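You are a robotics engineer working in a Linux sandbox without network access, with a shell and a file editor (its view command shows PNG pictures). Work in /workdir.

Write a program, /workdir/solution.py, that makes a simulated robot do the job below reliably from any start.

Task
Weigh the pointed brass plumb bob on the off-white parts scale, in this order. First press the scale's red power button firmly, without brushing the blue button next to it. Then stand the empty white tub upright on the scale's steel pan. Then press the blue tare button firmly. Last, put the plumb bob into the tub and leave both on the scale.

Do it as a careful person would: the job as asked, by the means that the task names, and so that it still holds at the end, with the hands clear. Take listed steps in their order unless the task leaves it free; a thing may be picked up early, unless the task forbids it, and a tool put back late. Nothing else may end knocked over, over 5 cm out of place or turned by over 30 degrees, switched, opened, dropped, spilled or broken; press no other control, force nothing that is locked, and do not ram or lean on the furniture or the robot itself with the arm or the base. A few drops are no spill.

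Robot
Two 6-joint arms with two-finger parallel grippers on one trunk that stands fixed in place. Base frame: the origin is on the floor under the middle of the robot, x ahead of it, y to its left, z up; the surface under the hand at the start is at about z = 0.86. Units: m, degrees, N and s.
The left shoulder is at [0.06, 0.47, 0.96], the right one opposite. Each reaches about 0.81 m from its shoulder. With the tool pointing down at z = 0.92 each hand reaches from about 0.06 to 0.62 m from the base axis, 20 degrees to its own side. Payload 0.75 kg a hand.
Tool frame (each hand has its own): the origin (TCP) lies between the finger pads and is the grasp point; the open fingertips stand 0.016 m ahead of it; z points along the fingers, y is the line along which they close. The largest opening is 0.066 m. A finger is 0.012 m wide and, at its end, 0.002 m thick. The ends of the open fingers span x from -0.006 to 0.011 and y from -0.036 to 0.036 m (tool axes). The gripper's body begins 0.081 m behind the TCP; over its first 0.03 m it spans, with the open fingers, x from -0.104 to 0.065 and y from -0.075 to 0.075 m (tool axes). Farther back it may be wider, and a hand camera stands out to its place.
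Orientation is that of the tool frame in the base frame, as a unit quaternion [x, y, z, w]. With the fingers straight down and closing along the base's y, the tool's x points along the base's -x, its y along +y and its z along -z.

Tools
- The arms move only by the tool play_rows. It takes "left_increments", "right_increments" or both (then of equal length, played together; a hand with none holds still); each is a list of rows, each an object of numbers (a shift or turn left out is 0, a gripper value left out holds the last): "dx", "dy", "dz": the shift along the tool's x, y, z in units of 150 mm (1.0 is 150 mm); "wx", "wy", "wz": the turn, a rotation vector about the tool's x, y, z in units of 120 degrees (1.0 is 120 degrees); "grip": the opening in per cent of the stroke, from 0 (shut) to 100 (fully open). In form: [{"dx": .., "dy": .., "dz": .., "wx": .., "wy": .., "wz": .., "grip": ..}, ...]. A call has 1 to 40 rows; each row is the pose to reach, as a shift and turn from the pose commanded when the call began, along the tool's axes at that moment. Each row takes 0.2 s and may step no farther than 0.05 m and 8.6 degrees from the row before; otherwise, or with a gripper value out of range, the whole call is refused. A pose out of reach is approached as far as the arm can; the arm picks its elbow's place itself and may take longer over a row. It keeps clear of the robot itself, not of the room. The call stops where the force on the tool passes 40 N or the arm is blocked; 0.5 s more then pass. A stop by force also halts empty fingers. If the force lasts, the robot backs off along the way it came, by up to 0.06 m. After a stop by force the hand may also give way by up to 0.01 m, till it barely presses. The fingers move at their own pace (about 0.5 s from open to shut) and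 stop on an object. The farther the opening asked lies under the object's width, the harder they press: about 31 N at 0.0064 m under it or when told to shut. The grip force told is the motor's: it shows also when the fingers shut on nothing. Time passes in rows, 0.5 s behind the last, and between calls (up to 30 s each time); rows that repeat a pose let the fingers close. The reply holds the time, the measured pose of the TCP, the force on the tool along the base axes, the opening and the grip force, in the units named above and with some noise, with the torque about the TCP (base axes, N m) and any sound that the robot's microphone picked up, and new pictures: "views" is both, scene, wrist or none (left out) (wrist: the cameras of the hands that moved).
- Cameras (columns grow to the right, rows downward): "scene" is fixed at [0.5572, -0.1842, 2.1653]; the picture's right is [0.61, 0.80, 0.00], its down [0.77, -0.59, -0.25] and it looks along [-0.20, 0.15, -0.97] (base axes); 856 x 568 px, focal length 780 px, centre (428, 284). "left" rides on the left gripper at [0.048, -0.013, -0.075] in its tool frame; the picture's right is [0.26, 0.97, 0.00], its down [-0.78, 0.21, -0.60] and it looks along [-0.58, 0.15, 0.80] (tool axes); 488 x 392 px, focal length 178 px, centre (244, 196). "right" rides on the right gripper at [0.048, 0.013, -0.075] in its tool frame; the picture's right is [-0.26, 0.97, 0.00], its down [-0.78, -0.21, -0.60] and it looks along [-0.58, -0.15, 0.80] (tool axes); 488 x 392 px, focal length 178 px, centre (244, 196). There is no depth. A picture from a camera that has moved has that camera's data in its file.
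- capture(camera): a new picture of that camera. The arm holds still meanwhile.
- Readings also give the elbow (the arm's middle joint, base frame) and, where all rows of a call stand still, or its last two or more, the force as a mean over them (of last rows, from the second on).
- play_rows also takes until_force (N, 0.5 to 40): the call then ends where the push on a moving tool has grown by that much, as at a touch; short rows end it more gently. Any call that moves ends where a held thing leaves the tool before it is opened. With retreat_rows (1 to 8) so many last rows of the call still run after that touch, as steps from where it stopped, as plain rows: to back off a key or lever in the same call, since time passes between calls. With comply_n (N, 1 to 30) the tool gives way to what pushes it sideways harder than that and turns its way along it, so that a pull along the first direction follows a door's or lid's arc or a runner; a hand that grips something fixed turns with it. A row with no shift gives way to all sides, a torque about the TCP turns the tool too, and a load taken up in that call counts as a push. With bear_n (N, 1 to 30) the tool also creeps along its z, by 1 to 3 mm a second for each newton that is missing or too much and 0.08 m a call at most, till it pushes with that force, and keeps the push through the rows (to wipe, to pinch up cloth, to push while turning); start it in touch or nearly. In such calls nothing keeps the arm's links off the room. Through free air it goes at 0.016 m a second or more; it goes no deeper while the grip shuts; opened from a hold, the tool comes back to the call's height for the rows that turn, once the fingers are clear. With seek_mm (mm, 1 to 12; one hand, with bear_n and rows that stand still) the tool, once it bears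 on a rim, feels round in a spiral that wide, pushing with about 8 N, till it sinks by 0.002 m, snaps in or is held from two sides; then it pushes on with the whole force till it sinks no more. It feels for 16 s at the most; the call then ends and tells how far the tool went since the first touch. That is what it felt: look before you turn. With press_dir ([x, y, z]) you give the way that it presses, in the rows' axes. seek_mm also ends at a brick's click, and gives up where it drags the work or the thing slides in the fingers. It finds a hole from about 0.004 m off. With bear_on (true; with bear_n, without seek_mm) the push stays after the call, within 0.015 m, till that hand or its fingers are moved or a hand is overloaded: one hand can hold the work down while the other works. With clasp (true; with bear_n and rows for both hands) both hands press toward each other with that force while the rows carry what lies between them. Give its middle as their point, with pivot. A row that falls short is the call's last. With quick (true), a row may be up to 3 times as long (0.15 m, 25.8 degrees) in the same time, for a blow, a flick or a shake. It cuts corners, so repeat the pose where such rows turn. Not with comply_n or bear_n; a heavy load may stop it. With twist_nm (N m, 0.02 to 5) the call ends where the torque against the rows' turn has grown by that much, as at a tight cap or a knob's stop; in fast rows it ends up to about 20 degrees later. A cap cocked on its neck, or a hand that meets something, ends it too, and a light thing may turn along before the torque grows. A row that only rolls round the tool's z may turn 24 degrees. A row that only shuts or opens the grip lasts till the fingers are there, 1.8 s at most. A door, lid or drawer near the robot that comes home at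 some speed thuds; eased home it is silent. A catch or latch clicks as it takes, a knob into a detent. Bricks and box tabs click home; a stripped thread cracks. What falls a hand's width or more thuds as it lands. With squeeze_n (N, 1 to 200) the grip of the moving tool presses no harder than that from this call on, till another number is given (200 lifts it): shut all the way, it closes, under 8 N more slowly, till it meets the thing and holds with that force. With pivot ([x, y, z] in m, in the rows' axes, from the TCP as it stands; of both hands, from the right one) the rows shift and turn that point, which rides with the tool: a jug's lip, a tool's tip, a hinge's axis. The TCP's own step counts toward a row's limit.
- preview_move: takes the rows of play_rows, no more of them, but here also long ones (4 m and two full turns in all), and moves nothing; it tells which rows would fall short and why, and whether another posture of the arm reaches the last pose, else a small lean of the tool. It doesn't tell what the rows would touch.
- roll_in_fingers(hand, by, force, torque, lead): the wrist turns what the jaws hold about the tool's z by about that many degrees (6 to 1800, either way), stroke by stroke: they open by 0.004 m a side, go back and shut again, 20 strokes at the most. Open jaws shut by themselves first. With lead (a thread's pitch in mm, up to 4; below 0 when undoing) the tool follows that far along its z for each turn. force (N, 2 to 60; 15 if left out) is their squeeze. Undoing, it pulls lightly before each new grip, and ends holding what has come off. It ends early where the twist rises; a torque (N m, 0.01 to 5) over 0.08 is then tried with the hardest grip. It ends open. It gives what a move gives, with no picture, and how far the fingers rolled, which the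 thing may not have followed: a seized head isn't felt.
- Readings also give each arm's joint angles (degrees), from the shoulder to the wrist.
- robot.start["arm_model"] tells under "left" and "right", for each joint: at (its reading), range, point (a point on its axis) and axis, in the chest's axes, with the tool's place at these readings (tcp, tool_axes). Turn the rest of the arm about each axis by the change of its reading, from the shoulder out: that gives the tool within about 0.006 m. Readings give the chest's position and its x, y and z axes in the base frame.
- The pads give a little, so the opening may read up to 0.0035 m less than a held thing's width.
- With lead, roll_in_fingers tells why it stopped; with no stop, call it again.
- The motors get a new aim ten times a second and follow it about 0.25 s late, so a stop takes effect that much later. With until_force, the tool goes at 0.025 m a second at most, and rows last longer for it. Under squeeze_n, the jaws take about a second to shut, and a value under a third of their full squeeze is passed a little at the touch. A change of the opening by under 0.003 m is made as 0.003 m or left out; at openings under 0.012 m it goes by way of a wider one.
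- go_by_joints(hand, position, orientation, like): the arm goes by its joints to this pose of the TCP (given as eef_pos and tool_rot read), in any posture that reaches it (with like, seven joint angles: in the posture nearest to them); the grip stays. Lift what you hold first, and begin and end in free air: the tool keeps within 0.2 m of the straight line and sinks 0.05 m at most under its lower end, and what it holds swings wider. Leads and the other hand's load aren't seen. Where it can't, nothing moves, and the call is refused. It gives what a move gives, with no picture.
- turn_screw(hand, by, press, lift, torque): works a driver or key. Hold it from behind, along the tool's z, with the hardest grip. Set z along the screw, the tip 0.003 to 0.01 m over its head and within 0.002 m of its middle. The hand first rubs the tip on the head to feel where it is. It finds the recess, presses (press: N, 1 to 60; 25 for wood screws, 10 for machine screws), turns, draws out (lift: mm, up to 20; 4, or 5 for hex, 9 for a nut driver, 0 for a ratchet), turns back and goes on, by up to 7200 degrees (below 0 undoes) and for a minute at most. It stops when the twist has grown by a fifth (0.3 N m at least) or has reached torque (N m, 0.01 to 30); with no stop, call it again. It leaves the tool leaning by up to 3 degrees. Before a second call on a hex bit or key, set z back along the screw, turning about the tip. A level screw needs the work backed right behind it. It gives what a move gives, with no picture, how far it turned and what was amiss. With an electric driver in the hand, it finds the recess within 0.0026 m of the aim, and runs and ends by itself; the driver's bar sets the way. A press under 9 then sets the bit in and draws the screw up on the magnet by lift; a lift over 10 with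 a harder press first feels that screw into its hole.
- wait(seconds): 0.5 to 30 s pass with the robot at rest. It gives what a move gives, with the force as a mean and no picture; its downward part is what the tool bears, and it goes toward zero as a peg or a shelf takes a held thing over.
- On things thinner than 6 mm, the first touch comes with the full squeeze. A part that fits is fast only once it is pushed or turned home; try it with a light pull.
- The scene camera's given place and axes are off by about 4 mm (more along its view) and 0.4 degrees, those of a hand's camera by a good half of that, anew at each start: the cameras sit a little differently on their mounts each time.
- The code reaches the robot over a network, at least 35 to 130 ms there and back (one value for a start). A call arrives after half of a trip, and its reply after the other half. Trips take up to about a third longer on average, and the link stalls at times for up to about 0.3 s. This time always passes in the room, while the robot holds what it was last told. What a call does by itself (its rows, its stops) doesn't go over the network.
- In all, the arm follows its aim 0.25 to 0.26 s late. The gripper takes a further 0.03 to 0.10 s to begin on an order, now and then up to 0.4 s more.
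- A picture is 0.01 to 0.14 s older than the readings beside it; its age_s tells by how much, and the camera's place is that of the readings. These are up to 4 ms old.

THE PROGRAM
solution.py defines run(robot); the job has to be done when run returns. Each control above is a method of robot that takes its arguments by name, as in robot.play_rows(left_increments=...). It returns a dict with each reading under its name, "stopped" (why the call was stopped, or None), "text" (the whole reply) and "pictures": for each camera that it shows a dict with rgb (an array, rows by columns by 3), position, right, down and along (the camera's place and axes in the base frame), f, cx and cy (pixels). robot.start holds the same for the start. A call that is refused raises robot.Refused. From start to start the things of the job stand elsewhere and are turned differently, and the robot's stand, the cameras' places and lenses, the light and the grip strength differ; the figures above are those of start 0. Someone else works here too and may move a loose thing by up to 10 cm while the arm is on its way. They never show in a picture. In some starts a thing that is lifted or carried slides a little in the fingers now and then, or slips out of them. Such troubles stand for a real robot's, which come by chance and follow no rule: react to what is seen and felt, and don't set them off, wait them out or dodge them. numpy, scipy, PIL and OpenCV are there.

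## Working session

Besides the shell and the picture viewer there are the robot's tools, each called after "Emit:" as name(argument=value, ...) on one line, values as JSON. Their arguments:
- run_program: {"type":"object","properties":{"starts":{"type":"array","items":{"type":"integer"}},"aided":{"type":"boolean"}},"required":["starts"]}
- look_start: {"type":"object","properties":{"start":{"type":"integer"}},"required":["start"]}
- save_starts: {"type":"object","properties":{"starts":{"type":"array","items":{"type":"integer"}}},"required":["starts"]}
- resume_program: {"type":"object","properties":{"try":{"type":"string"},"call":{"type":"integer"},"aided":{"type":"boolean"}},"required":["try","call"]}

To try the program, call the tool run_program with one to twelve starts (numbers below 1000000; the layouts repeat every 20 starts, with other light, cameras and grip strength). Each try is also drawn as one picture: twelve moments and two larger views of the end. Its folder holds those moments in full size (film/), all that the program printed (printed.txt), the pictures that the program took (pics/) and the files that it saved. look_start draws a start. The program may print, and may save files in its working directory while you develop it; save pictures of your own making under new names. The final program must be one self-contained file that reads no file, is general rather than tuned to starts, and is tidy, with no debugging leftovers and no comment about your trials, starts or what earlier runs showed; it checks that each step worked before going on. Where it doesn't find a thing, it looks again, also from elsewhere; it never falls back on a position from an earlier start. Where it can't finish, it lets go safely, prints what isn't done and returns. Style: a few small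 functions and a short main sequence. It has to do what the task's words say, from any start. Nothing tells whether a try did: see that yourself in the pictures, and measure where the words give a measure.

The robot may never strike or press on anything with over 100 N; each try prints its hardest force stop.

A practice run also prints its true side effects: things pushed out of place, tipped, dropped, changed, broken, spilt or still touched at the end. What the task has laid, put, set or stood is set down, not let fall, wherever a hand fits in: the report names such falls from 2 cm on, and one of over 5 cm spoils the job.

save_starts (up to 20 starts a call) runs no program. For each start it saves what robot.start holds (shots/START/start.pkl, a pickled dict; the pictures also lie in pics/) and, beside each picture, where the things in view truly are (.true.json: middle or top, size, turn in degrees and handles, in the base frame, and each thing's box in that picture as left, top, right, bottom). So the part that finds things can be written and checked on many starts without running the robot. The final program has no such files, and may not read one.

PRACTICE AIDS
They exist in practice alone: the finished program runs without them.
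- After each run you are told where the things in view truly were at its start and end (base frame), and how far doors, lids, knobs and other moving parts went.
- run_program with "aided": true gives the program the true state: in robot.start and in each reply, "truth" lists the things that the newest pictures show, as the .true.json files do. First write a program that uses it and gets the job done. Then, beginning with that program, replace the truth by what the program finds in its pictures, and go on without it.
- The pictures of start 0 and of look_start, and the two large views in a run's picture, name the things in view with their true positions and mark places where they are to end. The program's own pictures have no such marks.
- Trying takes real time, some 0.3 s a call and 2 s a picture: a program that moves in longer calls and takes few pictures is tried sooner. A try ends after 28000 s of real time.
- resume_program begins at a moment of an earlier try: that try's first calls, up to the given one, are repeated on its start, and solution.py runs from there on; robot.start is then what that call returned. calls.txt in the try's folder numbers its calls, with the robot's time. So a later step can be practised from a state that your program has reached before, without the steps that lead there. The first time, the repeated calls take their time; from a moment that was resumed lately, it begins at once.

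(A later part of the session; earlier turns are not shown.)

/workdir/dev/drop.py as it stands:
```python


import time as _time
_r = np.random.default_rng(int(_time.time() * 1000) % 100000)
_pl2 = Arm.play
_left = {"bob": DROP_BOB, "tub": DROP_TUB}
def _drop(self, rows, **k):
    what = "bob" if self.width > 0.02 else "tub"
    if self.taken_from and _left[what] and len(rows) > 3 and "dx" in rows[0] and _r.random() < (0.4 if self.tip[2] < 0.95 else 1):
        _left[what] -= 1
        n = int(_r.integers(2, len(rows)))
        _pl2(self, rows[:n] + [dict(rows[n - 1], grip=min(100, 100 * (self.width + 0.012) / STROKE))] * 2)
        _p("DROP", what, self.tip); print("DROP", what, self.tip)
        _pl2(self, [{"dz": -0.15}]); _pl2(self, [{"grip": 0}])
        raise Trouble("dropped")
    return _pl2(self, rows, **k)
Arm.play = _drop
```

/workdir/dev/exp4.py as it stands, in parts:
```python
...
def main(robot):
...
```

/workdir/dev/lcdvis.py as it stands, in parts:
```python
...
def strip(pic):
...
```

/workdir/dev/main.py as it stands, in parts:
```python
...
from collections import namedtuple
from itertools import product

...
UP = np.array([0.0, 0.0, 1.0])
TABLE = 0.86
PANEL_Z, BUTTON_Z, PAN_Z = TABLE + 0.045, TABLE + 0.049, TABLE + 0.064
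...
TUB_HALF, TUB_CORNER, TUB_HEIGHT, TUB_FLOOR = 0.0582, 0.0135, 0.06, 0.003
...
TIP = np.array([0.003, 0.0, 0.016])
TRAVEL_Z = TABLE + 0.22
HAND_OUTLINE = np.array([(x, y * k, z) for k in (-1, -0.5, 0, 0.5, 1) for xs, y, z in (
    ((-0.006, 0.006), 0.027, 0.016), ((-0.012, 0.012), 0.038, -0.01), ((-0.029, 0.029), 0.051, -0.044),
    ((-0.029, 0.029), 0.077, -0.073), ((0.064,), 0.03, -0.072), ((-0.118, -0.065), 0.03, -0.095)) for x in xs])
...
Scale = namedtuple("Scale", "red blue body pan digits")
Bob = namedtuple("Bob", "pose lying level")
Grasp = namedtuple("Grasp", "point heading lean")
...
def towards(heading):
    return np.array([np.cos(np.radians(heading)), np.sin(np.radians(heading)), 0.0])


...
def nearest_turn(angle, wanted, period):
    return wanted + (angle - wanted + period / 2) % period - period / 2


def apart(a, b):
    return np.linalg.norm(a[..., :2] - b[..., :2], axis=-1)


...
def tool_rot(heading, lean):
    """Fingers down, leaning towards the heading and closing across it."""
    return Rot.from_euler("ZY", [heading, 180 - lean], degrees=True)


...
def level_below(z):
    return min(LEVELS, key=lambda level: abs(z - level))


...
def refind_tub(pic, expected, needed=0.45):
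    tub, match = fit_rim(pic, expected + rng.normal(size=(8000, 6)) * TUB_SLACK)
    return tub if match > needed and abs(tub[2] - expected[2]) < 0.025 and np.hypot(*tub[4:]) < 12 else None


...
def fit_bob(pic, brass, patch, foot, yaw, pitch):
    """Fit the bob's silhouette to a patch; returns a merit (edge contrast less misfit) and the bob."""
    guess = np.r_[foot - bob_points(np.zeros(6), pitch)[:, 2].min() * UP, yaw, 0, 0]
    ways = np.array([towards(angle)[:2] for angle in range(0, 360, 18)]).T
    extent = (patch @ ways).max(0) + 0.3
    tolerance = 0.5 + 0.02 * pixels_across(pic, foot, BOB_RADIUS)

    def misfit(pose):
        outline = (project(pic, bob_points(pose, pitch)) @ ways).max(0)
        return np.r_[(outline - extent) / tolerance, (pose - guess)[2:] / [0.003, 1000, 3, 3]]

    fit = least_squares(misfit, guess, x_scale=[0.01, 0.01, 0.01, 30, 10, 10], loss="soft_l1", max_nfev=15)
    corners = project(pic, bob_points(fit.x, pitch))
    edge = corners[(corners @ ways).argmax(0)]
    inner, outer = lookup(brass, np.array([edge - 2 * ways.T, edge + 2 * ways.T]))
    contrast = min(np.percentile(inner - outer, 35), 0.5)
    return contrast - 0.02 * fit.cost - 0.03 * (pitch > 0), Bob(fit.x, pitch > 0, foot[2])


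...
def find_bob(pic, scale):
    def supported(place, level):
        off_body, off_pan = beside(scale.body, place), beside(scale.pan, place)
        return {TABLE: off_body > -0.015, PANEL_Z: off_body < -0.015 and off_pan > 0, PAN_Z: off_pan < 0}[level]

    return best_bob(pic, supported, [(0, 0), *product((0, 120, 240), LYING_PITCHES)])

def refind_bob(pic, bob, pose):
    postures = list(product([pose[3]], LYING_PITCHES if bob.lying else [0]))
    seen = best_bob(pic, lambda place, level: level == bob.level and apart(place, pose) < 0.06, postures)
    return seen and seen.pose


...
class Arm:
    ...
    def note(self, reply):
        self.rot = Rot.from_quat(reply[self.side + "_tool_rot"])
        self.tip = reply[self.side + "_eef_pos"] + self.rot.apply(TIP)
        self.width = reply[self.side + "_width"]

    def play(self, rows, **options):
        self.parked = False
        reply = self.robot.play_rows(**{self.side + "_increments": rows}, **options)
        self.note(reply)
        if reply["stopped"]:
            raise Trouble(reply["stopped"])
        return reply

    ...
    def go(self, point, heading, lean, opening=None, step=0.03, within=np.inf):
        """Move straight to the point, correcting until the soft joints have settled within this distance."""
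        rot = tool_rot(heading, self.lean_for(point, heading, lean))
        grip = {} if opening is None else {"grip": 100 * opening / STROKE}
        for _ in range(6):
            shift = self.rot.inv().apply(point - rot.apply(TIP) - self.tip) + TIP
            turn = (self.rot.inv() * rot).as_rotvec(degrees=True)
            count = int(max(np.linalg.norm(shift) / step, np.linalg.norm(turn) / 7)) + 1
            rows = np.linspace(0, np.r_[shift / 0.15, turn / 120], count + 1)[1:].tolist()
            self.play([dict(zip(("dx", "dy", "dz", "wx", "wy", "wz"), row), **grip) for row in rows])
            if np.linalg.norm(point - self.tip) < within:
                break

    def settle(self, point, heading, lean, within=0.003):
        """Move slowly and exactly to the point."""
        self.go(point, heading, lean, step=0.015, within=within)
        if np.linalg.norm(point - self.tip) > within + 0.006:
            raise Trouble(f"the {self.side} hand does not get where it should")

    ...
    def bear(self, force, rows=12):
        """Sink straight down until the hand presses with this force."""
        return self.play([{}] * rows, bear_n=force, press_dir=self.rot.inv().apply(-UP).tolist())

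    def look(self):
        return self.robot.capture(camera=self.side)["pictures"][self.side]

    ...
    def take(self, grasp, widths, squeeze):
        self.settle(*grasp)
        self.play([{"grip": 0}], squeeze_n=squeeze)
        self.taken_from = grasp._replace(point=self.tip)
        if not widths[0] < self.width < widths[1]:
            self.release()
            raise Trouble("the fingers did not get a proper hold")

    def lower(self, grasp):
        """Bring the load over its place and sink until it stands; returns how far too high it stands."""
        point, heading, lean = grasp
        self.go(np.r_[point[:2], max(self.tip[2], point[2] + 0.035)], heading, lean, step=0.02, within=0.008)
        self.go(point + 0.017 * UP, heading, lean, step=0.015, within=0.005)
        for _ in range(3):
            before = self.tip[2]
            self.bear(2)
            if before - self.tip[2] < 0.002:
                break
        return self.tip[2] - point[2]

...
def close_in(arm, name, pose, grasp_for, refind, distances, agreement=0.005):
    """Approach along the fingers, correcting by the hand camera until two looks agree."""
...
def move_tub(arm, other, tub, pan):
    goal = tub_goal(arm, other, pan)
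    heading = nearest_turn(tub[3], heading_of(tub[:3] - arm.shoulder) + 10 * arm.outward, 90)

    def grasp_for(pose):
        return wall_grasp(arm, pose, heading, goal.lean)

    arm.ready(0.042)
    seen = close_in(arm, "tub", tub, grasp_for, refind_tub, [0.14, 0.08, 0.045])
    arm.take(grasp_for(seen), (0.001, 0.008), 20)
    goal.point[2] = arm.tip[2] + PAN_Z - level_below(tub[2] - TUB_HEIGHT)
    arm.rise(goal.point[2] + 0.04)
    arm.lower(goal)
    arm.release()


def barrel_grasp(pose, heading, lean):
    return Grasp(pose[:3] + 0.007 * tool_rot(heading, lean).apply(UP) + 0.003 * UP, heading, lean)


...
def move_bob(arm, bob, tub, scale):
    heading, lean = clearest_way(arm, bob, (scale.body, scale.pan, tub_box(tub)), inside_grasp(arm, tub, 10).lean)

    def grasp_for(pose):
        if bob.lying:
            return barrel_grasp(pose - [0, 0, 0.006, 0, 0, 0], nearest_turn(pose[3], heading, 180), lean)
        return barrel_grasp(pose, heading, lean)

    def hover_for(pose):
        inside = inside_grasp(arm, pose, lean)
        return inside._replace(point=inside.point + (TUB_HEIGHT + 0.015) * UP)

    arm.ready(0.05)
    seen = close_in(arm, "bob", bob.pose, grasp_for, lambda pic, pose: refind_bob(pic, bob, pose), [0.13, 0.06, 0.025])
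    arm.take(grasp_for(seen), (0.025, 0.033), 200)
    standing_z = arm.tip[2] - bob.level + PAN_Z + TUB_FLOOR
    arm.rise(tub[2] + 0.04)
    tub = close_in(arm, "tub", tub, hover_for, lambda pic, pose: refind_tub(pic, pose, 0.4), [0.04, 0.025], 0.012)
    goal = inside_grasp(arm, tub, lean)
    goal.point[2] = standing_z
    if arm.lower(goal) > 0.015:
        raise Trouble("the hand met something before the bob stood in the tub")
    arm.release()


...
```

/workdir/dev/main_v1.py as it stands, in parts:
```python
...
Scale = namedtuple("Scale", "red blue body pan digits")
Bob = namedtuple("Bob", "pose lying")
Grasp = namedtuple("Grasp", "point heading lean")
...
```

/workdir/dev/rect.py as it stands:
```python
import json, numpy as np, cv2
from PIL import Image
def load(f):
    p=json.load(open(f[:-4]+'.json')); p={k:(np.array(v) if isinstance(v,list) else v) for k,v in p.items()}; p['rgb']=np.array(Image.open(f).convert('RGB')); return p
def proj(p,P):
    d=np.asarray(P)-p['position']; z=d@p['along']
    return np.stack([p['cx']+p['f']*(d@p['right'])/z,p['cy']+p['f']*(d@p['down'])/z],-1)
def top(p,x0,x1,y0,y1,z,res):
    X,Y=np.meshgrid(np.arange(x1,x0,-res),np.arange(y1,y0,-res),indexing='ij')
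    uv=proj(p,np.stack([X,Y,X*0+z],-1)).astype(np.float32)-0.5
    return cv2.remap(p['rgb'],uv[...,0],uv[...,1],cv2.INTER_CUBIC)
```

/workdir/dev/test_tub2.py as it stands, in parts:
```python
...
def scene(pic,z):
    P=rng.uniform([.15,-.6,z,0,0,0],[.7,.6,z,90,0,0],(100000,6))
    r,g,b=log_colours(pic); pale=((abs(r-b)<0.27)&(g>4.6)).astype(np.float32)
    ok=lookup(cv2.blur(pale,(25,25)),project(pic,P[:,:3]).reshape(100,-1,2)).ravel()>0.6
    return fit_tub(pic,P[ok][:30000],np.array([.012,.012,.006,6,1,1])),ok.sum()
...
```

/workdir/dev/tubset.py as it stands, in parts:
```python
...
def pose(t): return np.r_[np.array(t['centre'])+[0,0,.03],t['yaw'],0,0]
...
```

View /workdir/pics/v.png

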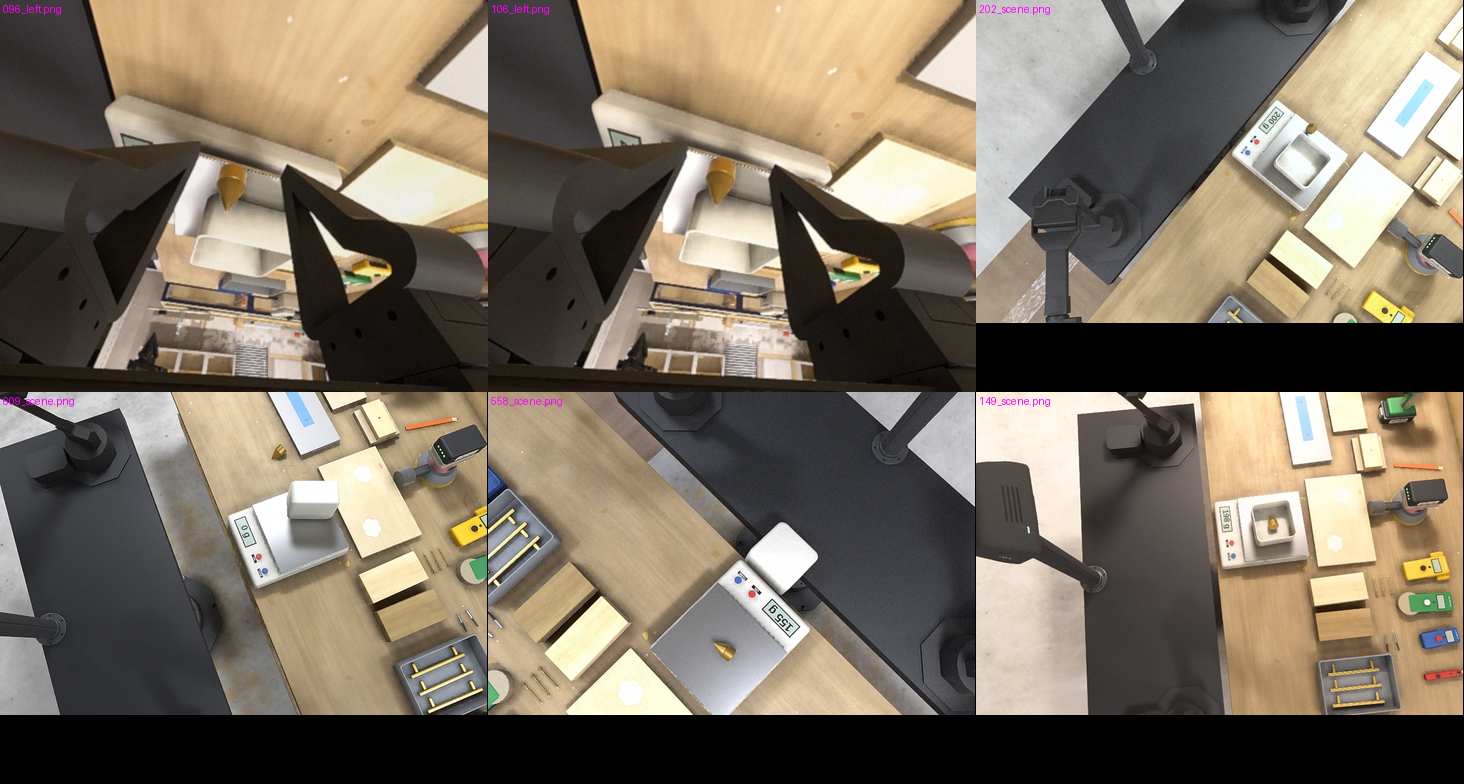

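```bash
cd /workdir && python3 - <<'E'
s=open('dev/main.py').read()
def rep(a,b):
    global s
    assert s.count(a)==1,(s.count(a),a)
    s=s.replace(a,b)
rep('''        return {TABLE: off_body > -0.015, PANEL_Z: off_body < -0.015 and off_pan > 0, PAN_Z: off_pan < 0}[level]
''','''        return {TABLE: off_body > (0.05 if scale.digits == 3 else -0.015),
                PANEL_Z: off_body < -0.015 and off_pan > 0 and scale.digits != 3,
                PAN_Z: off_pan < 0.015 and scale.digits != 1}[level]
''')
rep('"pose lying level")','"pose lying")')
rep("Bob(fit.x, pitch > 0, foot[2])","Bob(fit.x, pitch > 0)")
rep("level == bob.level and apart(place, pose) < 0.06","apart(place, pose) < 0.06")
rep("bob.level","level_below(seen[2] - 0.012)")
rep("[0.04, 0.025], 0.012","[0.03, 0.02], 0.012")
open('dev/main.py','w').write(s)
E
cat > dev/ends.py <<'E'
import sys,glob; sys.path.insert(0,'dev')
import numpy as np, cv2
from lcdvis import strip
from rect import load
T=[]
for d in sorted(sum([glob.glob(f'runs/{a}_*') for a in sys.argv[1:]],[])):
    T.append(cv2.putText(cv2.resize(strip(load(sorted(glob.glob(d+'/pics/*scene.png'))[-1])),None,fx=1.5,fy=1.5),d[5:].replace('start',''),(2,10),0,0.35,(255,0,0)))
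T+=[T[0]*0]*(-len(T)%6)
cv2.imwrite('pics/v.png',np.vstack([np.hstack(T[i:i+6]) for i in range(0,len(T),6)])[...,::-1])
E
python3 dev/ends.py 014 015 016; (cat dev/main.py dev/wrap.py; echo "DROP_BOB, DROP_TUB = 0, 1"; cat dev/drop.py) > solution.py
```

```text
(no output)
```

View /workdir/pics/v.png

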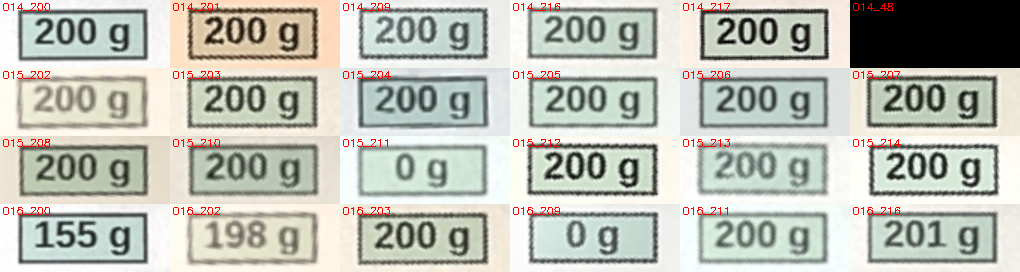

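Emit:
run_program(starts=[215,218,219,201,205])

```text
start 215: the program ran to its end; ended at 172 s after 126 calls; force stops 0; side effects: none; picture: runs/017_start215/film.png
truly, at the start (base frame, m): scale power button middle [0.3, -0.035, 0.908], slid to -0.0 (shut 0.0, open 0.003); weighing tub middle [0.353, -0.283, 0.89], turned -120.0 degrees; scale top [0.435, 0.0, 0.924], turned -90.0 degrees; scale tare button middle [0.3, -0.078, 0.908], slid to -0.0 (shut 0.0, open 0.003); plumb bob middle [0.442, 0.24, 0.885], turned 55.0 degrees; scale pan middle [0.435, 0.0, 0.921], slid to -0.0 (shut -0.002, open 0.01); parts scale middle [0.4, 0.0, 0.882], turned -90.0 degrees; pine offcut middle [0.62, -0.22, 0.879], turned -88.0 degrees; subfloor sample middle [0.62, -0.33, 0.879], turned -90.0 degrees; brass bar pull middle [0.63, -0.462, 0.869], turned 0.0 degrees; filled panel middle [0.665, 0.01, 0.869], turned -90.0 degrees
truly, at the end (base frame, m): scale power button middle [0.3, -0.035, 0.908], slid to -0.0 (shut 0.0, open 0.003); weighing tub middle [0.444, -0.004, 0.953], turned -171.0 degrees; scale top [0.435, 0.0, 0.924], turned -90.0 degrees; scale tare button middle [0.3, -0.078, 0.908], slid to -0.0 (shut 0.0, open 0.003); plumb bob middle [0.445, -0.008, 0.952], turned -28.0 degrees; tags bin middle [0.61, -0.68, 0.88], turned 0.0 degrees; brass bar pull middle [0.63, -0.554, 0.869], turned -1.0 degrees
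truly, parts that move: scale power button slides from 0 (shut) to 3 (open) mm: -0 at the start, -0 to 3 on the way, -0 at the end; scale tare button slides from 0 (shut) to 3 (open) mm: -0 at the start, -0 to 3 on the way, -0 at the end; scale pan slides from -2 (shut) to 10 (open) mm: -0 at the start, -0 to 1.3 on the way, 0.4 at the end; pack d release button turns from 0 (shut) to 12 (open) degrees: -0 at the start, -0 to -0 on the way, -0 at the end; green screw gun bit turns from 0 (shut) to 360 (open) degrees: -0 at the start, -0 to -0 on the way, -0 at the end
DROP tub [ 0.4011 -0.3128  0.9575]
Looking again: dropped
Looking again: the tub is not where it was seen
Done: the bob is in the tub on the tared scale.

start 218: the program ran to its end; ended at 189 s after 129 calls; force stops 0; side effects: none; picture: runs/017_start218/film.png
truly, at the start (base frame, m): scale power button middle [0.25, 0.015, 0.908], slid to -0.0 (shut 0.0, open 0.003); weighing tub middle [0.353, -0.256, 0.89], turned -23.0 degrees; scale top [0.385, 0.05, 0.924], turned -90.0 degrees; scale tare button middle [0.25, -0.028, 0.908], slid to -0.0 (shut 0.0, open 0.003); plumb bob middle [0.242, 0.297, 0.885], turned 126.0 degrees; scale pan middle [0.385, 0.05, 0.921], slid to -0.0 (shut -0.002, open 0.01); parts scale middle [0.35, 0.05, 0.882], turned -90.0 degrees; pine offcut middle [0.57, -0.17, 0.879], turned -88.0 degrees; subfloor sample middle [0.57, -0.28, 0.879], turned -90.0 degrees; filled panel middle [0.615, 0.06, 0.869], turned -90.0 degrees; brass bar pull middle [0.58, -0.412, 0.869], turned 0.0 degrees
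truly, at the end (base frame, m): scale power button middle [0.25, 0.015, 0.908], slid to -0.0 (shut 0.0, open 0.003); weighing tub middle [0.378, 0.051, 0.953], turned -88.0 degrees; scale top [0.385, 0.05, 0.924], turned -90.0 degrees; scale tare button middle [0.25, -0.028, 0.908], slid to -0.0 (shut 0.0, open 0.003); plumb bob middle [0.38, 0.049, 0.952], turned 42.0 degrees; tags bin middle [0.56, -0.63, 0.88], turned 0.0 degrees; brass bar pull middle [0.58, -0.504, 0.869], turned -1.0 degrees; pulls bin middle [0.58, -0.46, 0.887], turned 0.0 degrees; marked drawer front middle [0.55, 0.43, 0.869], turned -88.0 degrees
truly, parts that move: scale power button slides from 0 (shut) to 3 (open) mm: -0 at the start, -0 to 3 on the way, -0 at the end; scale tare button slides from 0 (shut) to 3 (open) mm: -0 at the start, -0 to 3 on the way, -0 at the end; scale pan slides from -2 (shut) to 10 (open) mm: -0 at the start, -0 to 1.7 on the way, 0.4 at the end; green screw gun bit turns from 0 (shut) to 360 (open) degrees: -0 at the start, -0 to -0 on the way, -0 at the end; moisture meter button slides from 0 (shut) to 3 (open) mm: -0 at the start, -0 to -0 on the way, -0 at the end
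DROP tub [ 0.3955 -0.1794  1.0059]
Looking again: dropped
Done: the bob is in the tub on the tared scale.

start 219: the program ran to its end; ended at 152 s after 105 calls; force stops 0; side effects: none; picture: runs/017_start219/film.png
truly, at the start (base frame, m): scale power button middle [0.25, -0.035, 0.908], slid to -0.0 (shut 0.0, open 0.003); weighing tub middle [0.306, -0.293, 0.89], turned -125.0 degrees; scale top [0.385, 0.0, 0.924], turned -90.0 degrees; scale tare button middle [0.25, -0.078, 0.908], slid to -0.0 (shut 0.0, open 0.003); plumb bob middle [0.383, 0.24, 0.885], turned 78.0 degrees; scale pan middle [0.385, 0.0, 0.921], slid to -0.0 (shut -0.002, open 0.01); parts scale middle [0.35, 0.0, 0.882], turned -90.0 degrees; pine offcut middle [0.57, -0.22, 0.879], turned -88.0 degrees; subfloor sample middle [0.57, -0.33, 0.879], turned -90.0 degrees; filled panel middle [0.615, 0.01, 0.869], turned -90.0 degrees; brass bar pull middle [0.58, -0.462, 0.869], turned 0.0 degrees; pulls bin middle [0.58, -0.51, 0.887], turned 0.0 degrees; brass bar pull middle [0.58, -0.508, 0.869], turned 0.0 degrees; cabinet screw middle [0.695, -0.221, 0.864], turned -88.0 degrees
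truly, at the end (base frame, m): scale power button middle [0.25, -0.035, 0.908], slid to -0.0 (shut 0.0, open 0.003); weighing tub middle [0.389, 0.004, 0.953], turned 177.0 degrees; scale top [0.385, 0.0, 0.924], turned -90.0 degrees; scale tare button middle [0.25, -0.078, 0.908], slid to -0.0 (shut 0.0, open 0.003); plumb bob middle [0.388, 0.0, 0.952], turned -11.0 degrees; right cleat screw middle [0.55, 0.66, 0.914], slid to 0.0 (shut 0.0, open 0.02); tags bin middle [0.56, -0.68, 0.88], turned 0.0 degrees; hanging cleat middle [0.55, 0.76, 0.88], turned -90.0 degrees; index card middle [0.53, -0.85, 0.861], turned -90.0 degrees; brass bar pull middle [0.58, -0.554, 0.869], turned -1.0 degrees; pulls bin middle [0.58, -0.51, 0.887], turned 0.0 degrees; brass bar pull middle [0.58, -0.508, 0.869], turned 0.0 degrees; brass bar pull middle [0.58, -0.462, 0.869], turned 0.0 degrees
truly, parts that move: scale power button slides from 0 (shut) to 3 (open) mm: -0 at the start, -0 to 3 on the way, -0 at the end; scale tare button slides from 0 (shut) to 3 (open) mm: -0 at the start, -0 to 3 on the way, -0 at the end; scale pan slides from -2 (shut) to 10 (open) mm: -0 at the start, -0 to 2 on the way, 0.4 at the end; right cleat screw slides from 0 (shut) to 20 (open) mm: 0 at the start, 0 to 0 on the way, 0 at the end
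DROP tub [ 0.3548 -0.3231  0.9496]
Looking again: dropped
Done: the bob is in the tub on the tared scale.

start 201: the program ran to its end; ended at 181 s after 134 calls; force stops 0; side effects: none; picture: runs/017_start201/film.png
truly, at the start (base frame, m): scale power button middle [0.3, 0.065, 0.908], slid to -0.0 (shut 0.0, open 0.003); weighing tub middle [0.324, -0.197, 0.89], turned -167.0 degrees; scale top [0.435, 0.1, 0.924], turned -90.0 degrees; scale tare button middle [0.3, 0.022, 0.908], slid to -0.0 (shut 0.0, open 0.003); plumb bob middle [0.382, 0.297, 0.885], turned -139.0 degrees; scale pan middle [0.435, 0.1, 0.921], slid to -0.0 (shut -0.002, open 0.01); parts scale middle [0.4, 0.1, 0.882], turned -90.0 degrees; pine offcut middle [0.62, -0.12, 0.879], turned -88.0 degrees; filled panel middle [0.665, 0.11, 0.869], turned -90.0 degrees; subfloor sample middle [0.62, -0.23, 0.879], turned -90.0 degrees
truly, at the end (base frame, m): scale power button middle [0.301, 0.068, 0.908], slid to -0.0 (shut 0.0, open 0.003); weighing tub middle [0.429, 0.096, 0.953], turned -167.0 degrees; scale top [0.436, 0.102, 0.924], turned -90.0 degrees; scale tare button middle [0.3, 0.025, 0.908], slid to -0.0 (shut 0.0, open 0.003); plumb bob middle [0.431, 0.096, 0.952], turned 142.0 degrees; tags bin middle [0.61, -0.58, 0.88], turned 0.0 degrees
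truly, parts that move: scale power button slides from 0 (shut) to 3 (open) mm: -0 at the start, -0 to 3 on the way, -0 at the end; scale tare button slides from 0 (shut) to 3 (open) mm: -0 at the start, -0 to 3 on the way, -0 at the end; scale pan slides from -2 (shut) to 10 (open) mm: -0 at the start, -0 to 1.6 on the way, 0.4 at the end
Looking again: the tub is not where it was seen
DROP tub [ 0.4234 -0.0219  1.0101]
Looking again: dropped
Done: the bob is in the tub on the tared scale.

start 205: the program ran to its end; ended at 240 s after 180 calls; force stops 4, the hardest at 58 N; side effects: none; picture: runs/017_start205/film.png
truly, at the start (base frame, m): scale power button middle [0.3, 0.015, 0.908], slid to -0.0 (shut 0.0, open 0.003); weighing tub middle [0.357, -0.314, 0.89], turned -90.0 degrees; scale top [0.435, 0.05, 0.924], turned -90.0 degrees; scale tare button middle [0.3, -0.028, 0.908], slid to -0.0 (shut 0.0, open 0.003); plumb bob middle [0.342, 0.256, 0.885], turned 106.0 degrees; scale pan middle [0.435, 0.05, 0.921], slid to -0.0 (shut -0.002, open 0.01); parts scale middle [0.4, 0.05, 0.882], turned -90.0 degrees; pine offcut middle [0.62, -0.17, 0.879], turned -88.0 degrees; subfloor sample middle [0.62, -0.28, 0.879], turned -90.0 degrees
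truly, at the end (base frame, m): scale power button middle [0.3, 0.015, 0.908], slid to -0.0 (shut 0.0, open 0.003); weighing tub middle [0.433, 0.05, 0.953], turned 177.0 degrees; scale top [0.435, 0.05, 0.924], turned -90.0 degrees; scale tare button middle [0.3, -0.028, 0.908], slid to -0.0 (shut 0.0, open 0.003); plumb bob middle [0.433, 0.05, 0.952], turned 10.0 degrees; tags bin middle [0.61, -0.63, 0.88], turned 0.0 degrees
truly, parts that move: scale power button slides from 0 (shut) to 3 (open) mm: -0 at the start, -0 to 3 on the way, -0 at the end; scale tare button slides from 0 (shut) to 3 (open) mm: -0 at the start, -0 to 3 on the way, -0 at the end; scale pan slides from -2 (shut) to 10 (open) mm: -0 at the start, -0 to 1.9 on the way, 0.4 at the end; sanding pad turns from 0 (shut) to 360 (open) degrees: 0 at the start, 0 to 0 on the way, 0 at the end
DROP tub [ 0.4272 -0.0545  0.9995]
Looking again: dropped
Looking again: stopped in row 1 (left hand): the force on the tool passed its limit at 40 N (the readings are from after the stop); the commanded pose is now the measured one
Looking again: stopped in row 1 (left hand): the force on the tool passed its limit at 44 N (the readings are from after the stop); the commanded pose is now the measured one
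Looking again: stopped in row 1 (left hand): the force on the tool passed its limit at 48 N (the readings are from after the stop); the commanded pose is now the measured one
Looking again: stopped in row 1 (left hand): the force on the tool passed its limit at 58 N (the readings are from after the stop); the commanded pose is now the measured one
Done: the bob is in the tub on the tared scale.
```

```bash
cd /workdir && n=$(grep -n "EXC" runs/017_start205/out.txt | head -1 | cut -d: -f1); sed -n "$((n-14)),$((n+42))p" runs/017_start205/out.txt | grep -v "button_pl\|find_scale" | cut -c1-150 | sed 's/_drop<//'; cat > dev/maxf.py <<'E'
import sys,glob,re,numpy as np
for d in sorted(sum([glob.glob(f'runs/{a}_*') for a in sys.argv[1:]],[])):
    b={'l':(0,''),'r':(0,'')}
    for l in open(d+'/out.txt'):
        m=re.match(r'[\d.]+ ([lr]) (\S+) \d+ (\[.*?\]).* F (\[.*?\])',l)
        if m and 'bear' not in m[2]:
            f=np.linalg.norm(eval(m[4]))
            if f>b[m[1]][0]: b[m[1]]=(f,m[2].split('<')[-1]+m[3])
    print(d[5:],*[f'{k} {v[0]:.0f} {v[1]}' for k,v in b.items()])
E
python3 dev/maxf.py 014 015
```

```text
  best_bob Bob(pose=array([ 0.3502,  0.2513,  0.8691, -2.518 , -1.3679,  1.3237]), lying=False)
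  clearest_way (np.float64(2.983752753406776), 10)
122.7 l go<ready 7 [0.3206 0.4775 1.0805]  w 0.05 0.0 F [-9.4, -0.1, -8.4] 
125.0 l go<close_in 9 [0.3267 0.2528 0.9911]  w 0.05 0.2 F [-7.1, 7.4, -2.5] 
  best_bob Bob(pose=array([ 0.3523,  0.2556,  0.8633,  0.4793,  0.904 , -1.9176]), lying=False)
126.5 l go<close_in 3 [0.3456 0.2494 0.9225]  w 0.05 0.0 F [0.6, -1.1, 7.5] 
  best_bob Bob(pose=array([ 0.3495,  0.2557,  0.8651,  4.9715,  1.5789, -3.3093]), lying=False)
127.7 l go<close_in 2 [0.3467 0.2549 0.8871]  w 0.05 0.0 F [0.5, -1.7, 7.3] 
  best_bob Bob(pose=array([ 0.3492,  0.255 ,  0.8622,  2.2396,  1.925 , -1.5553]), lying=False)
128.8 l go<settle 2 [0.3512 0.2549 0.8613]  w 0.0504 1.0 F [-2.8, -1.1, 20.6] 
129.6 l go<settle 1 [0.3512 0.2548 0.8613]  w 0.0505 2.0 F [-11.7, 6.6, 19.4] 
130.3 l go<settle 1 [0.3512 0.2548 0.8613]  w 0.0505 1.5 F [-14.1, 8.3, 22.9] 
131.1 l go<settle 1 [0.3511 0.2548 0.8612]  w 0.0505 0.9 F [-16.4, 9.9, 26.7] 
131.8 l go<settle 1 [0.3512 0.2548 0.8612]  w 0.0506 1.3 F [-11.0, 6.1, 34.0] 
EXC left [0.351  0.2548 0.8613] 0.0504 Trouble('stopped in row 1 (left hand): the force on the tool passed its limit at 40 N (the readings are from af
135.5 l go<rise 10 [0.3513 0.2545 1.0397]  w 0.05 0.1 F [0.3, -1.5, -7.6] 
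137.2 l go<ready 6 [0.3197 0.4699 1.0794]  w 0.05 0.0 F [1.5, -0.9, -8.3] 
139.2 l go<park 7 [0.2479 0.6586 1.0835]  w 0.05 0.0 F [-6.0, -7.4, -6.3] 
  fit_rim [ 0.4402  0.0456  0.9781 86.5567 -1.0131  1.0008] 0.78
  fit_rim [ 0.1824 -0.4962  0.9185  0.0024  0.347   1.2642] 0.39
  best_bob Bob(pose=array([ 0.3502,  0.2513,  0.8691, -2.5516, -1.472 ,  1.1783]), lying=False)
  clearest_way (np.float64(2.9825556381180576), 10)
143.8 l go<ready 7 [0.3198 0.4762 1.0795]  w 0.05 0.0 F [-10.1, -0.4, -5.8] 
146.1 l go<close_in 9 [0.3307 0.2531 0.9927]  w 0.05 0.0 F [-7.5, 9.1, -2.7] 
  best_bob Bob(pose=array([ 0.3524,  0.2562,  0.8643,  0.7531,  0.1657, -1.7734]), lying=False)
147.5 l go<close_in 3 [0.3463 0.2501 0.9242]  w 0.05 0.0 F [1.1, -1.6, 6.4] 
  best_bob Bob(pose=array([ 0.3496,  0.2558,  0.8631,  3.9335,  1.8912, -1.5947]), lying=False)
148.6 l go<close_in 2 [0.3472 0.2549 0.8831]  w 0.05 0.0 F [0.7, -2.1, 6.2] 
  best_bob Bob(pose=array([ 0.3485,  0.2545,  0.8619,  2.2525,  1.6972, -1.9736]), lying=False)
149.7 l go<settle 2 [0.3497 0.2548 0.8611]  w 0.0504 1.7 F [-0.9, -3.1, 19.8] 
150.4 l go<settle 1 [0.3499 0.2547 0.8612]  w 0.0506 2.4 F [-3.1, -2.7, 26.3] 
151.2 l go<settle 1 [0.35   0.2547 0.8611]  w 0.0506 2.3 F [-9.4, 3.0, 28.6] 
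151.9 l go<settle 1 [0.35   0.2545 0.8611]  w 0.0509 3.2 F [-12.3, 5.1, 34.6] 
EXC left [0.3496 0.2546 0.8613] 0.0504 Trouble('stopped in row 1 (left hand): the force on the tool passed its limit at 44 N (the readings are from af
155.4 l go<rise 10 [0.3491 0.255  1.0397]  w 0.05 0.1 F [0.3, -1.2, -8.2] 
157.2 l go<ready 6 [0.3206 0.4689 1.0806]  w 0.05 0.0 F [0.7, -1.1, -8.2] 
159.1 l go<park 7 [0.247  0.659  1.0829]  w 0.05 0.0 F [-5.7, -7.8, -6.9] 
  fit_rim [ 0.4402  0.0456  0.9785 86.5786 -1.3523  1.629 ] 0.78
  fit_rim [ 0.5849 -0.4753  0.9271 -0.6285 -5.0561  1.8122] 0.45
  best_bob Bob(pose=array([ 0.3502,  0.2513,  0.8691, -2.5928, -1.3635,  1.1351]), lying=False)
  clearest_way (np.float64(2.989363337272515), 10)
163.9 l go<ready 7 [0.3191 0.4761 1.0778]  w 0.05 0.2 F [-9.7, -0.4, -6.6] 
166.2 l go<close_in 9 [0.328  0.2529 0.9922]  w 0.05 0.1 F [-7.8, 8.5, -3.6] 
  best_bob Bob(pose=array([ 0.3502,  0.2552,  0.8689, -5.3823,  0.1082, -1.7073]), lying=False)
167.6 l go<close_in 3 [0.3437 0.2483 0.9292]  w 0.05 0.2 F [0.7, -1.3, 6.5] 
  best_bob Bob(pose=array([  0.35  ,   0.2558,   0.8631, -10.8205,   2.2668,  -2.0018]), lying=False)
168.8 l go<close_in 2 [0.3474 0.2557 0.8837]  w 0.05 0.0 F [0.6, -2.4, 6.7] 
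  best_bob Bob(pose=array([  0.3494,   0.2551,   0.8616, -12.4582,   1.8948,  -1.8911]), lying=False)
169.8 l go<settle 2 [0.3508 0.2545 0.8614]  w 0.0504 1.4 F [0.2, -3.2, 21.8] 
170.6 l go<settle 1 [0.351  0.2544 0.8614]  w 0.0506 1.3 F [-7.1, 0.8, 26.5] 
171.3 l go<settle 1 [0.3509 0.2543 0.8613]  w 0.0508 2.4 F [-9.9, 1.5, 31.7] 
014_start200 l 32 move_bob[0.4377 0.0563 1.0533] r 33 move_tub[ 0.4394 -0.0096  1.0148]
014_start201 l 29 move_bob[0.4347 0.104  1.0513] r 35 move_tub[0.4473 0.0358 1.0151]
014_start209 l 35 move_bob[ 0.5296 -0.0071  0.9441] r 32 move_tub[ 0.5601 -0.054   0.9833]
014_start216 l 21 move_bob[0.3717 0.1612 1.0453] r 33 move_tub[0.4055 0.104  1.0166]
014_start217 l 30 move_bob[0.3787 0.0348 1.0422] r 29 move_tub[ 0.3863 -0.0065  1.011 ]
014_start48 l 34 move_bob[0.4802 0.0604 1.058 ] r 33 move_tub[ 0.501  -0.006   1.0167]
015_start202 l 24 move_bob[0.3856 0.0999 1.0195] r 29 move_tub[0.394  0.0396 1.0022]
015_start203 l 33 move_bob[0.3877 0.0559 1.0593] r 31 move_tub[ 0.3868 -0.0095  1.0126]
015_start204 l 32 move_bob[ 0.3831 -0.0208  0.9498] r 30 park[ 0.3858 -0.0648  1.0498]
015_start205 l 30 move_bob[0.4437 0.052  1.0611] r 28 move_tub[ 0.4387 -0.0151  0.9992]
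015_start206 l 32 move_bob[0.4256 0.0005 1.0617] r 28 move_tub[ 0.4517 -0.0726  1.0013]
015_start207 l 33 move_bob[0.3661 0.0583 1.0466] r 29 move_tub[ 0.3866 -0.0065  1.0059]
015_start208 l 33 move_bob[0.4881 0.0476 0.9464] r 33 move_tub[ 0.5075 -0.003   1.0206]
015_start210 l 32 move_bob[0.4342 0.0644 1.0317] r 32 move_tub[ 0.4414 -0.0128  1.0226]
015_start211 l 22 take[0.3032 0.249  0.8619] r 29 move_tub[ 0.3836 -0.0072  1.0029]
015_start212 l 26 move_bob[0.4353 0.0979 1.0305] r 30 move_tub[0.4442 0.0421 1.0026]
015_start213 l 30 move_bob[0.4067 0.0557 1.0615] r 30 move_tub[ 0.3902 -0.0145  1.013 ]
015_start214 l 34 take[0.3759 0.1942 0.8621] r 32 park[ 0.3862 -0.063   1.0458]
```

```bash
cd /workdir && cat > dev/zs.py <<'E'
import sys,glob,re,numpy as np
P=[];B=[];T=[];W=[];S=[]
for d in sorted(sum([glob.glob(f'runs/{a}_*') for a in sys.argv[1:]],[])):
    L=open(d+'/out.txt').read().replace('_drop<','').splitlines()
    for i,l in enumerate(L):
        m=re.match(r'[\d.]+ ([lr]) (\S+) \d+ \[(.*?)\].* w ([\d.]+).* F (\[.*?\])',l)
        if not m: continue
        z=float(m[3].split()[2])
        if 'click' in l: P.append(z-0.908)
        if m[2].startswith('take') and m[1]=='l':
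            b=[x for x in L[:i] if 'best_bob' in x][-1]
            if 'lying=False' in b: B.append(float(b.split('[')[1].split(',')[2])-0.869); T.append(z-0.86); W.append(float(m[4]))
for n,a in (('press tip z error',P),('bob camera z error',B),('grasp tip height',T),('width',W)): print(n,len(a),(1000*np.percentile(a,[0,5,25,50,75,95,100])).round(1))
E
python3 dev/zs.py 009 010 013 014 015 016 017
```

```text
Traceback (most recent call last):
  File "/workdir/dev/zs.py", line 11, in <module>
    b=[x for x in L[:i] if 'best_bob' in x][-1]
      ~~~~~~~~~~~~~~~~~~~~~~~~~~~~~~~~~~~~~^^^^
IndexError: list index out of range
```

```bash
cd /workdir && python3 dev/zs.py 013 014 015 016 017; grep -h -A1 "bear<lower<move_bob" runs/01[45]*/out.txt | cut -c1-90 | head -24
```

```text
press tip z error 75 [-2.4 -0.9  0.8  1.9  2.9  3.3  4.2]
bob camera z error 36 [-6.5 -5.8 -4.2 -1.8 -0.6  1.6  2.4]
grasp tip height 36 [0.3 1.  1.7 2.8 4.2 5.9 6.1]
width 36 [28.3 28.4 28.6 28.8 29.2 29.4 29.6]
122.6 l bear<lower<move_bob 12 [0.4381 0.0499 0.9341]  w 0.0286 F [16.7, -14.5, 2.0] 
125.5 l bear<lower<move_bob 12 [0.4389 0.048  0.926 ]  w 0.0286 F [12.9, -9.9, 6.9] 
128.5 l bear<lower<move_bob 12 [0.439  0.0476 0.9262]  w 0.0286 F [15.3, -13.9, 7.8] 
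129.5 l release<move_bob<load_bob 1 [0.4394 0.0474 0.9262]  w 0.0395 F [10.3, -10.0, 5.6] 
--
114.1 l bear<lower<move_bob 12 [0.4264 0.096  0.935 ]  w 0.029 F [13.3, -13.2, 1.4] 
117.0 l bear<lower<move_bob 12 [0.4273 0.095  0.9301]  w 0.029 F [9.4, -9.4, 4.8] 
120.0 l bear<lower<move_bob 12 [0.4279 0.0945 0.9296]  w 0.029 F [12.5, -11.7, 7.5] 
120.9 l release<move_bob<load_bob 1 [0.428  0.0944 0.9293]  w 0.04 F [4.1, -3.2, 0.9] 
--
134.3 l bear<lower<move_bob 12 [ 0.5321 -0.0095  0.9342]  w 0.029 F [2.0, -1.7, 5.8] 
137.3 l bear<lower<move_bob 12 [ 0.5325 -0.0103  0.9335]  w 0.029 F [15.3, -13.2, 12.4] 
138.3 l release<move_bob<load_bob 1 [ 0.5345 -0.0099  0.9335]  w 0.0398 F [2.2, 0.5, 5.2] 
--
123.3 l bear<lower<move_bob 12 [0.3826 0.1468 0.9296]  w 0.0284 F [2.8, -2.4, 5.2] 
126.3 l bear<lower<move_bob 12 [0.3833 0.1455 0.9281]  w 0.0284 F [2.2, -2.6, 9.8] 
127.1 l release<move_bob<load_bob 1 [0.383  0.1453 0.9276]  w 0.0396 F [1.4, 0.9, 5.8] 
--
197.5 l bear<lower<move_bob 12 [0.3806 0.0307 0.9326]  w 0.0283 F [4.8, -4.9, 8.1] 
200.5 l bear<lower<move_bob 12 [0.3805 0.0306 0.9322]  w 0.0283 F [-1.4, 1.8, 6.2] 
201.5 l release<move_bob<load_bob 1 [0.38   0.0301 0.9323]  w 0.0392 F [-3.9, 4.9, 2.0] 
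--
265.2 l bear<lower<move_bob 12 [0.4835 0.0484 0.9283]  w 0.0286 F [5.7, -4.0, 6.1] 
268.1 l bear<lower<move_bob 12 [0.4835 0.0481 0.9278]  w 0.0286 F [-3.8, 4.1, 2.5] 
```

```bash
cd /workdir && python3 - <<'E'
import glob,re,numpy as np
F=[]
for f in glob.glob('runs/01[3-6]*/out.txt'):
    for l in open(f):
        m=re.match(r'[\d.]+ ([lr]) (\S+) \d+ \[(.*?)\].* F (\[.*?\])',l.replace('_drop<',''))
        if m and m[2].startswith('go'): F.append((eval(m[4])[2],m[1],m[2],m[3],f[5:-8]))
F.sort(reverse=True); print(len(F)); [print(x) for x in F[:14]]
s=open('dev/main.py').read()
def rep(a,b):
    global s
    assert s.count(a)==1,(s.count(a),a)
    s=s.replace(a,b)
rep('''        self.width = reply[self.side + "_width"]
''','''        self.width = reply[self.side + "_width"]
        self.pushing = reply[self.side + "_force"][2] > PUSH
''')
rep("if np.linalg.norm(point - self.tip) < within:","if np.linalg.norm(point - self.tip) < within or self.pushing:")
rep("TRAVEL_Z = TABLE + 0.22\n","TRAVEL_Z = TABLE + 0.22\nPUSH = 16  # upward force beyond what the joints' friction feigns\n")
rep('''    def look(self):''','''    def touch_down(self):
        """Sink gently until the hand, or what it holds, rests on something."""
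        for _ in range(4):
            before = self.tip[2]
            self.bear(2)
            if before - self.tip[2] < 0.002:
                break

    def look(self):''')
rep('''        for _ in range(3):
            before = self.tip[2]
            self.bear(2)
            if before - self.tip[2] < 0.002:
                break
        return self.tip[2] - point[2]''','''        self.touch_down()
        return self.tip[2] - point[2]''')
rep('''        self.settle(*grasp)
        self.play([{"grip": 0}]''','''        self.play([{"grip": 0}]''')
rep('''    seen = close_in(arm, "tub", tub, grasp_for, refind_tub, [0.14, 0.08, 0.045])
    arm.take(grasp_for(seen), (0.001, 0.008), 20)
''','''    grasp = grasp_for(close_in(arm, "tub", tub, grasp_for, refind_tub, [0.14, 0.08, 0.045]))
    arm.settle(*grasp)
    arm.take(grasp, (0.001, 0.008), 20)
''')
rep('''    return Grasp(pose[:3] + 0.007 * tool_rot(heading, lean).apply(UP) + 0.003 * UP, heading, lean)
''','''    """Fingertips down on what the bob rests on, with its barrel between the pads."""
    height = pose[2] - level_below(pose[2] - 0.012)
    return Grasp(pose[:3] + height * (np.tan(np.radians(lean)) * towards(heading) - UP), heading, lean)
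''')
rep('''        if bob.lying:
            return barrel_grasp(pose - [0, 0, 0.006, 0, 0, 0], nearest_turn(pose[3], heading, 180), lean)
        return barrel_grasp(pose, heading, lean)
''','''        return barrel_grasp(pose, nearest_turn(pose[3], heading, 180) if bob.lying else heading, lean)
''')
rep('''    seen = close_in(arm, "bob", bob.pose, grasp_for, lambda pic, pose: refind_bob(pic, bob, pose), [0.13, 0.06, 0.025])
    arm.take(grasp_for(seen), (0.025, 0.033), 200)
    standing_z = arm.tip[2] - level_below(seen[2] - 0.012) + PAN_Z + TUB_FLOOR
''','''    grasp = grasp_for(close_in(arm, "bob", bob.pose, grasp_for, partial(refind_bob, bob.lying), [0.135, 0.07, 0.035]))
    arm.settle(grasp.point + 0.014 * UP, grasp.heading, grasp.lean)
    arm.touch_down()
    arm.take(grasp, (0.025, 0.033), 200)
    standing_z = arm.tip[2] - grasp.point[2] + PAN_Z + TUB_FLOOR
''')
rep("def refind_bob(pic, bob, pose):","def refind_bob(lying, pic, pose):")
rep("LYING_PITCHES if bob.lying else","LYING_PITCHES if lying else")
rep("lambda pic, pose: refind_tub(pic, pose, 0.4)","partial(refind_tub, needed=0.4)")
rep("from itertools","from functools import partial\nfrom itertools")
open('dev/main.py','w').write(s)
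E
cat dev/main.py dev/wrap.py > solution.py
```

```text
2898
(25.3, 'l', 'go<settle<take', '0.3759 0.1942 0.8621', '015_start214')
(22.0, 'l', 'go<settle<take', '0.3032 0.249  0.8619', '015_start211')
(21.1, 'l', 'go<settle<take', '0.3758 0.1942 0.8621', '015_start214')
(19.8, 'l', 'go<settle<take', '0.2775 0.2761 0.8622', '015_start206')
(19.0, 'l', 'go<settle<take', '0.3758 0.1937 0.8623', '015_start214')
(18.6, 'l', 'go<settle<take', '0.3758 0.1941 0.8622', '015_start214')
(18.5, 'l', 'go<settle<take', '0.3473 0.2544 0.8613', '013_start45')
(17.0, 'l', 'go<settle<take', '0.3756 0.1938 0.8624', '015_start214')
(16.9, 'l', 'go<settle<take', '0.3759 0.194  0.8622', '015_start214')
(16.1, 'l', 'go<settle', '0.3024 0.2499 0.8621', '016_start211')
(15.2, 'l', 'go<settle<take', '0.3498 0.2547 0.8611', '015_start205')
(15.1, 'l', 'go<settle<take', '0.4295 0.3171 0.8634', '015_start204')
(14.4, 'l', 'go<close_in', '0.5847 0.1704 0.9146', '016_start209')
(13.6, 'l', 'go<settle', '0.3106 0.386  0.862 ', '016_start202')
```

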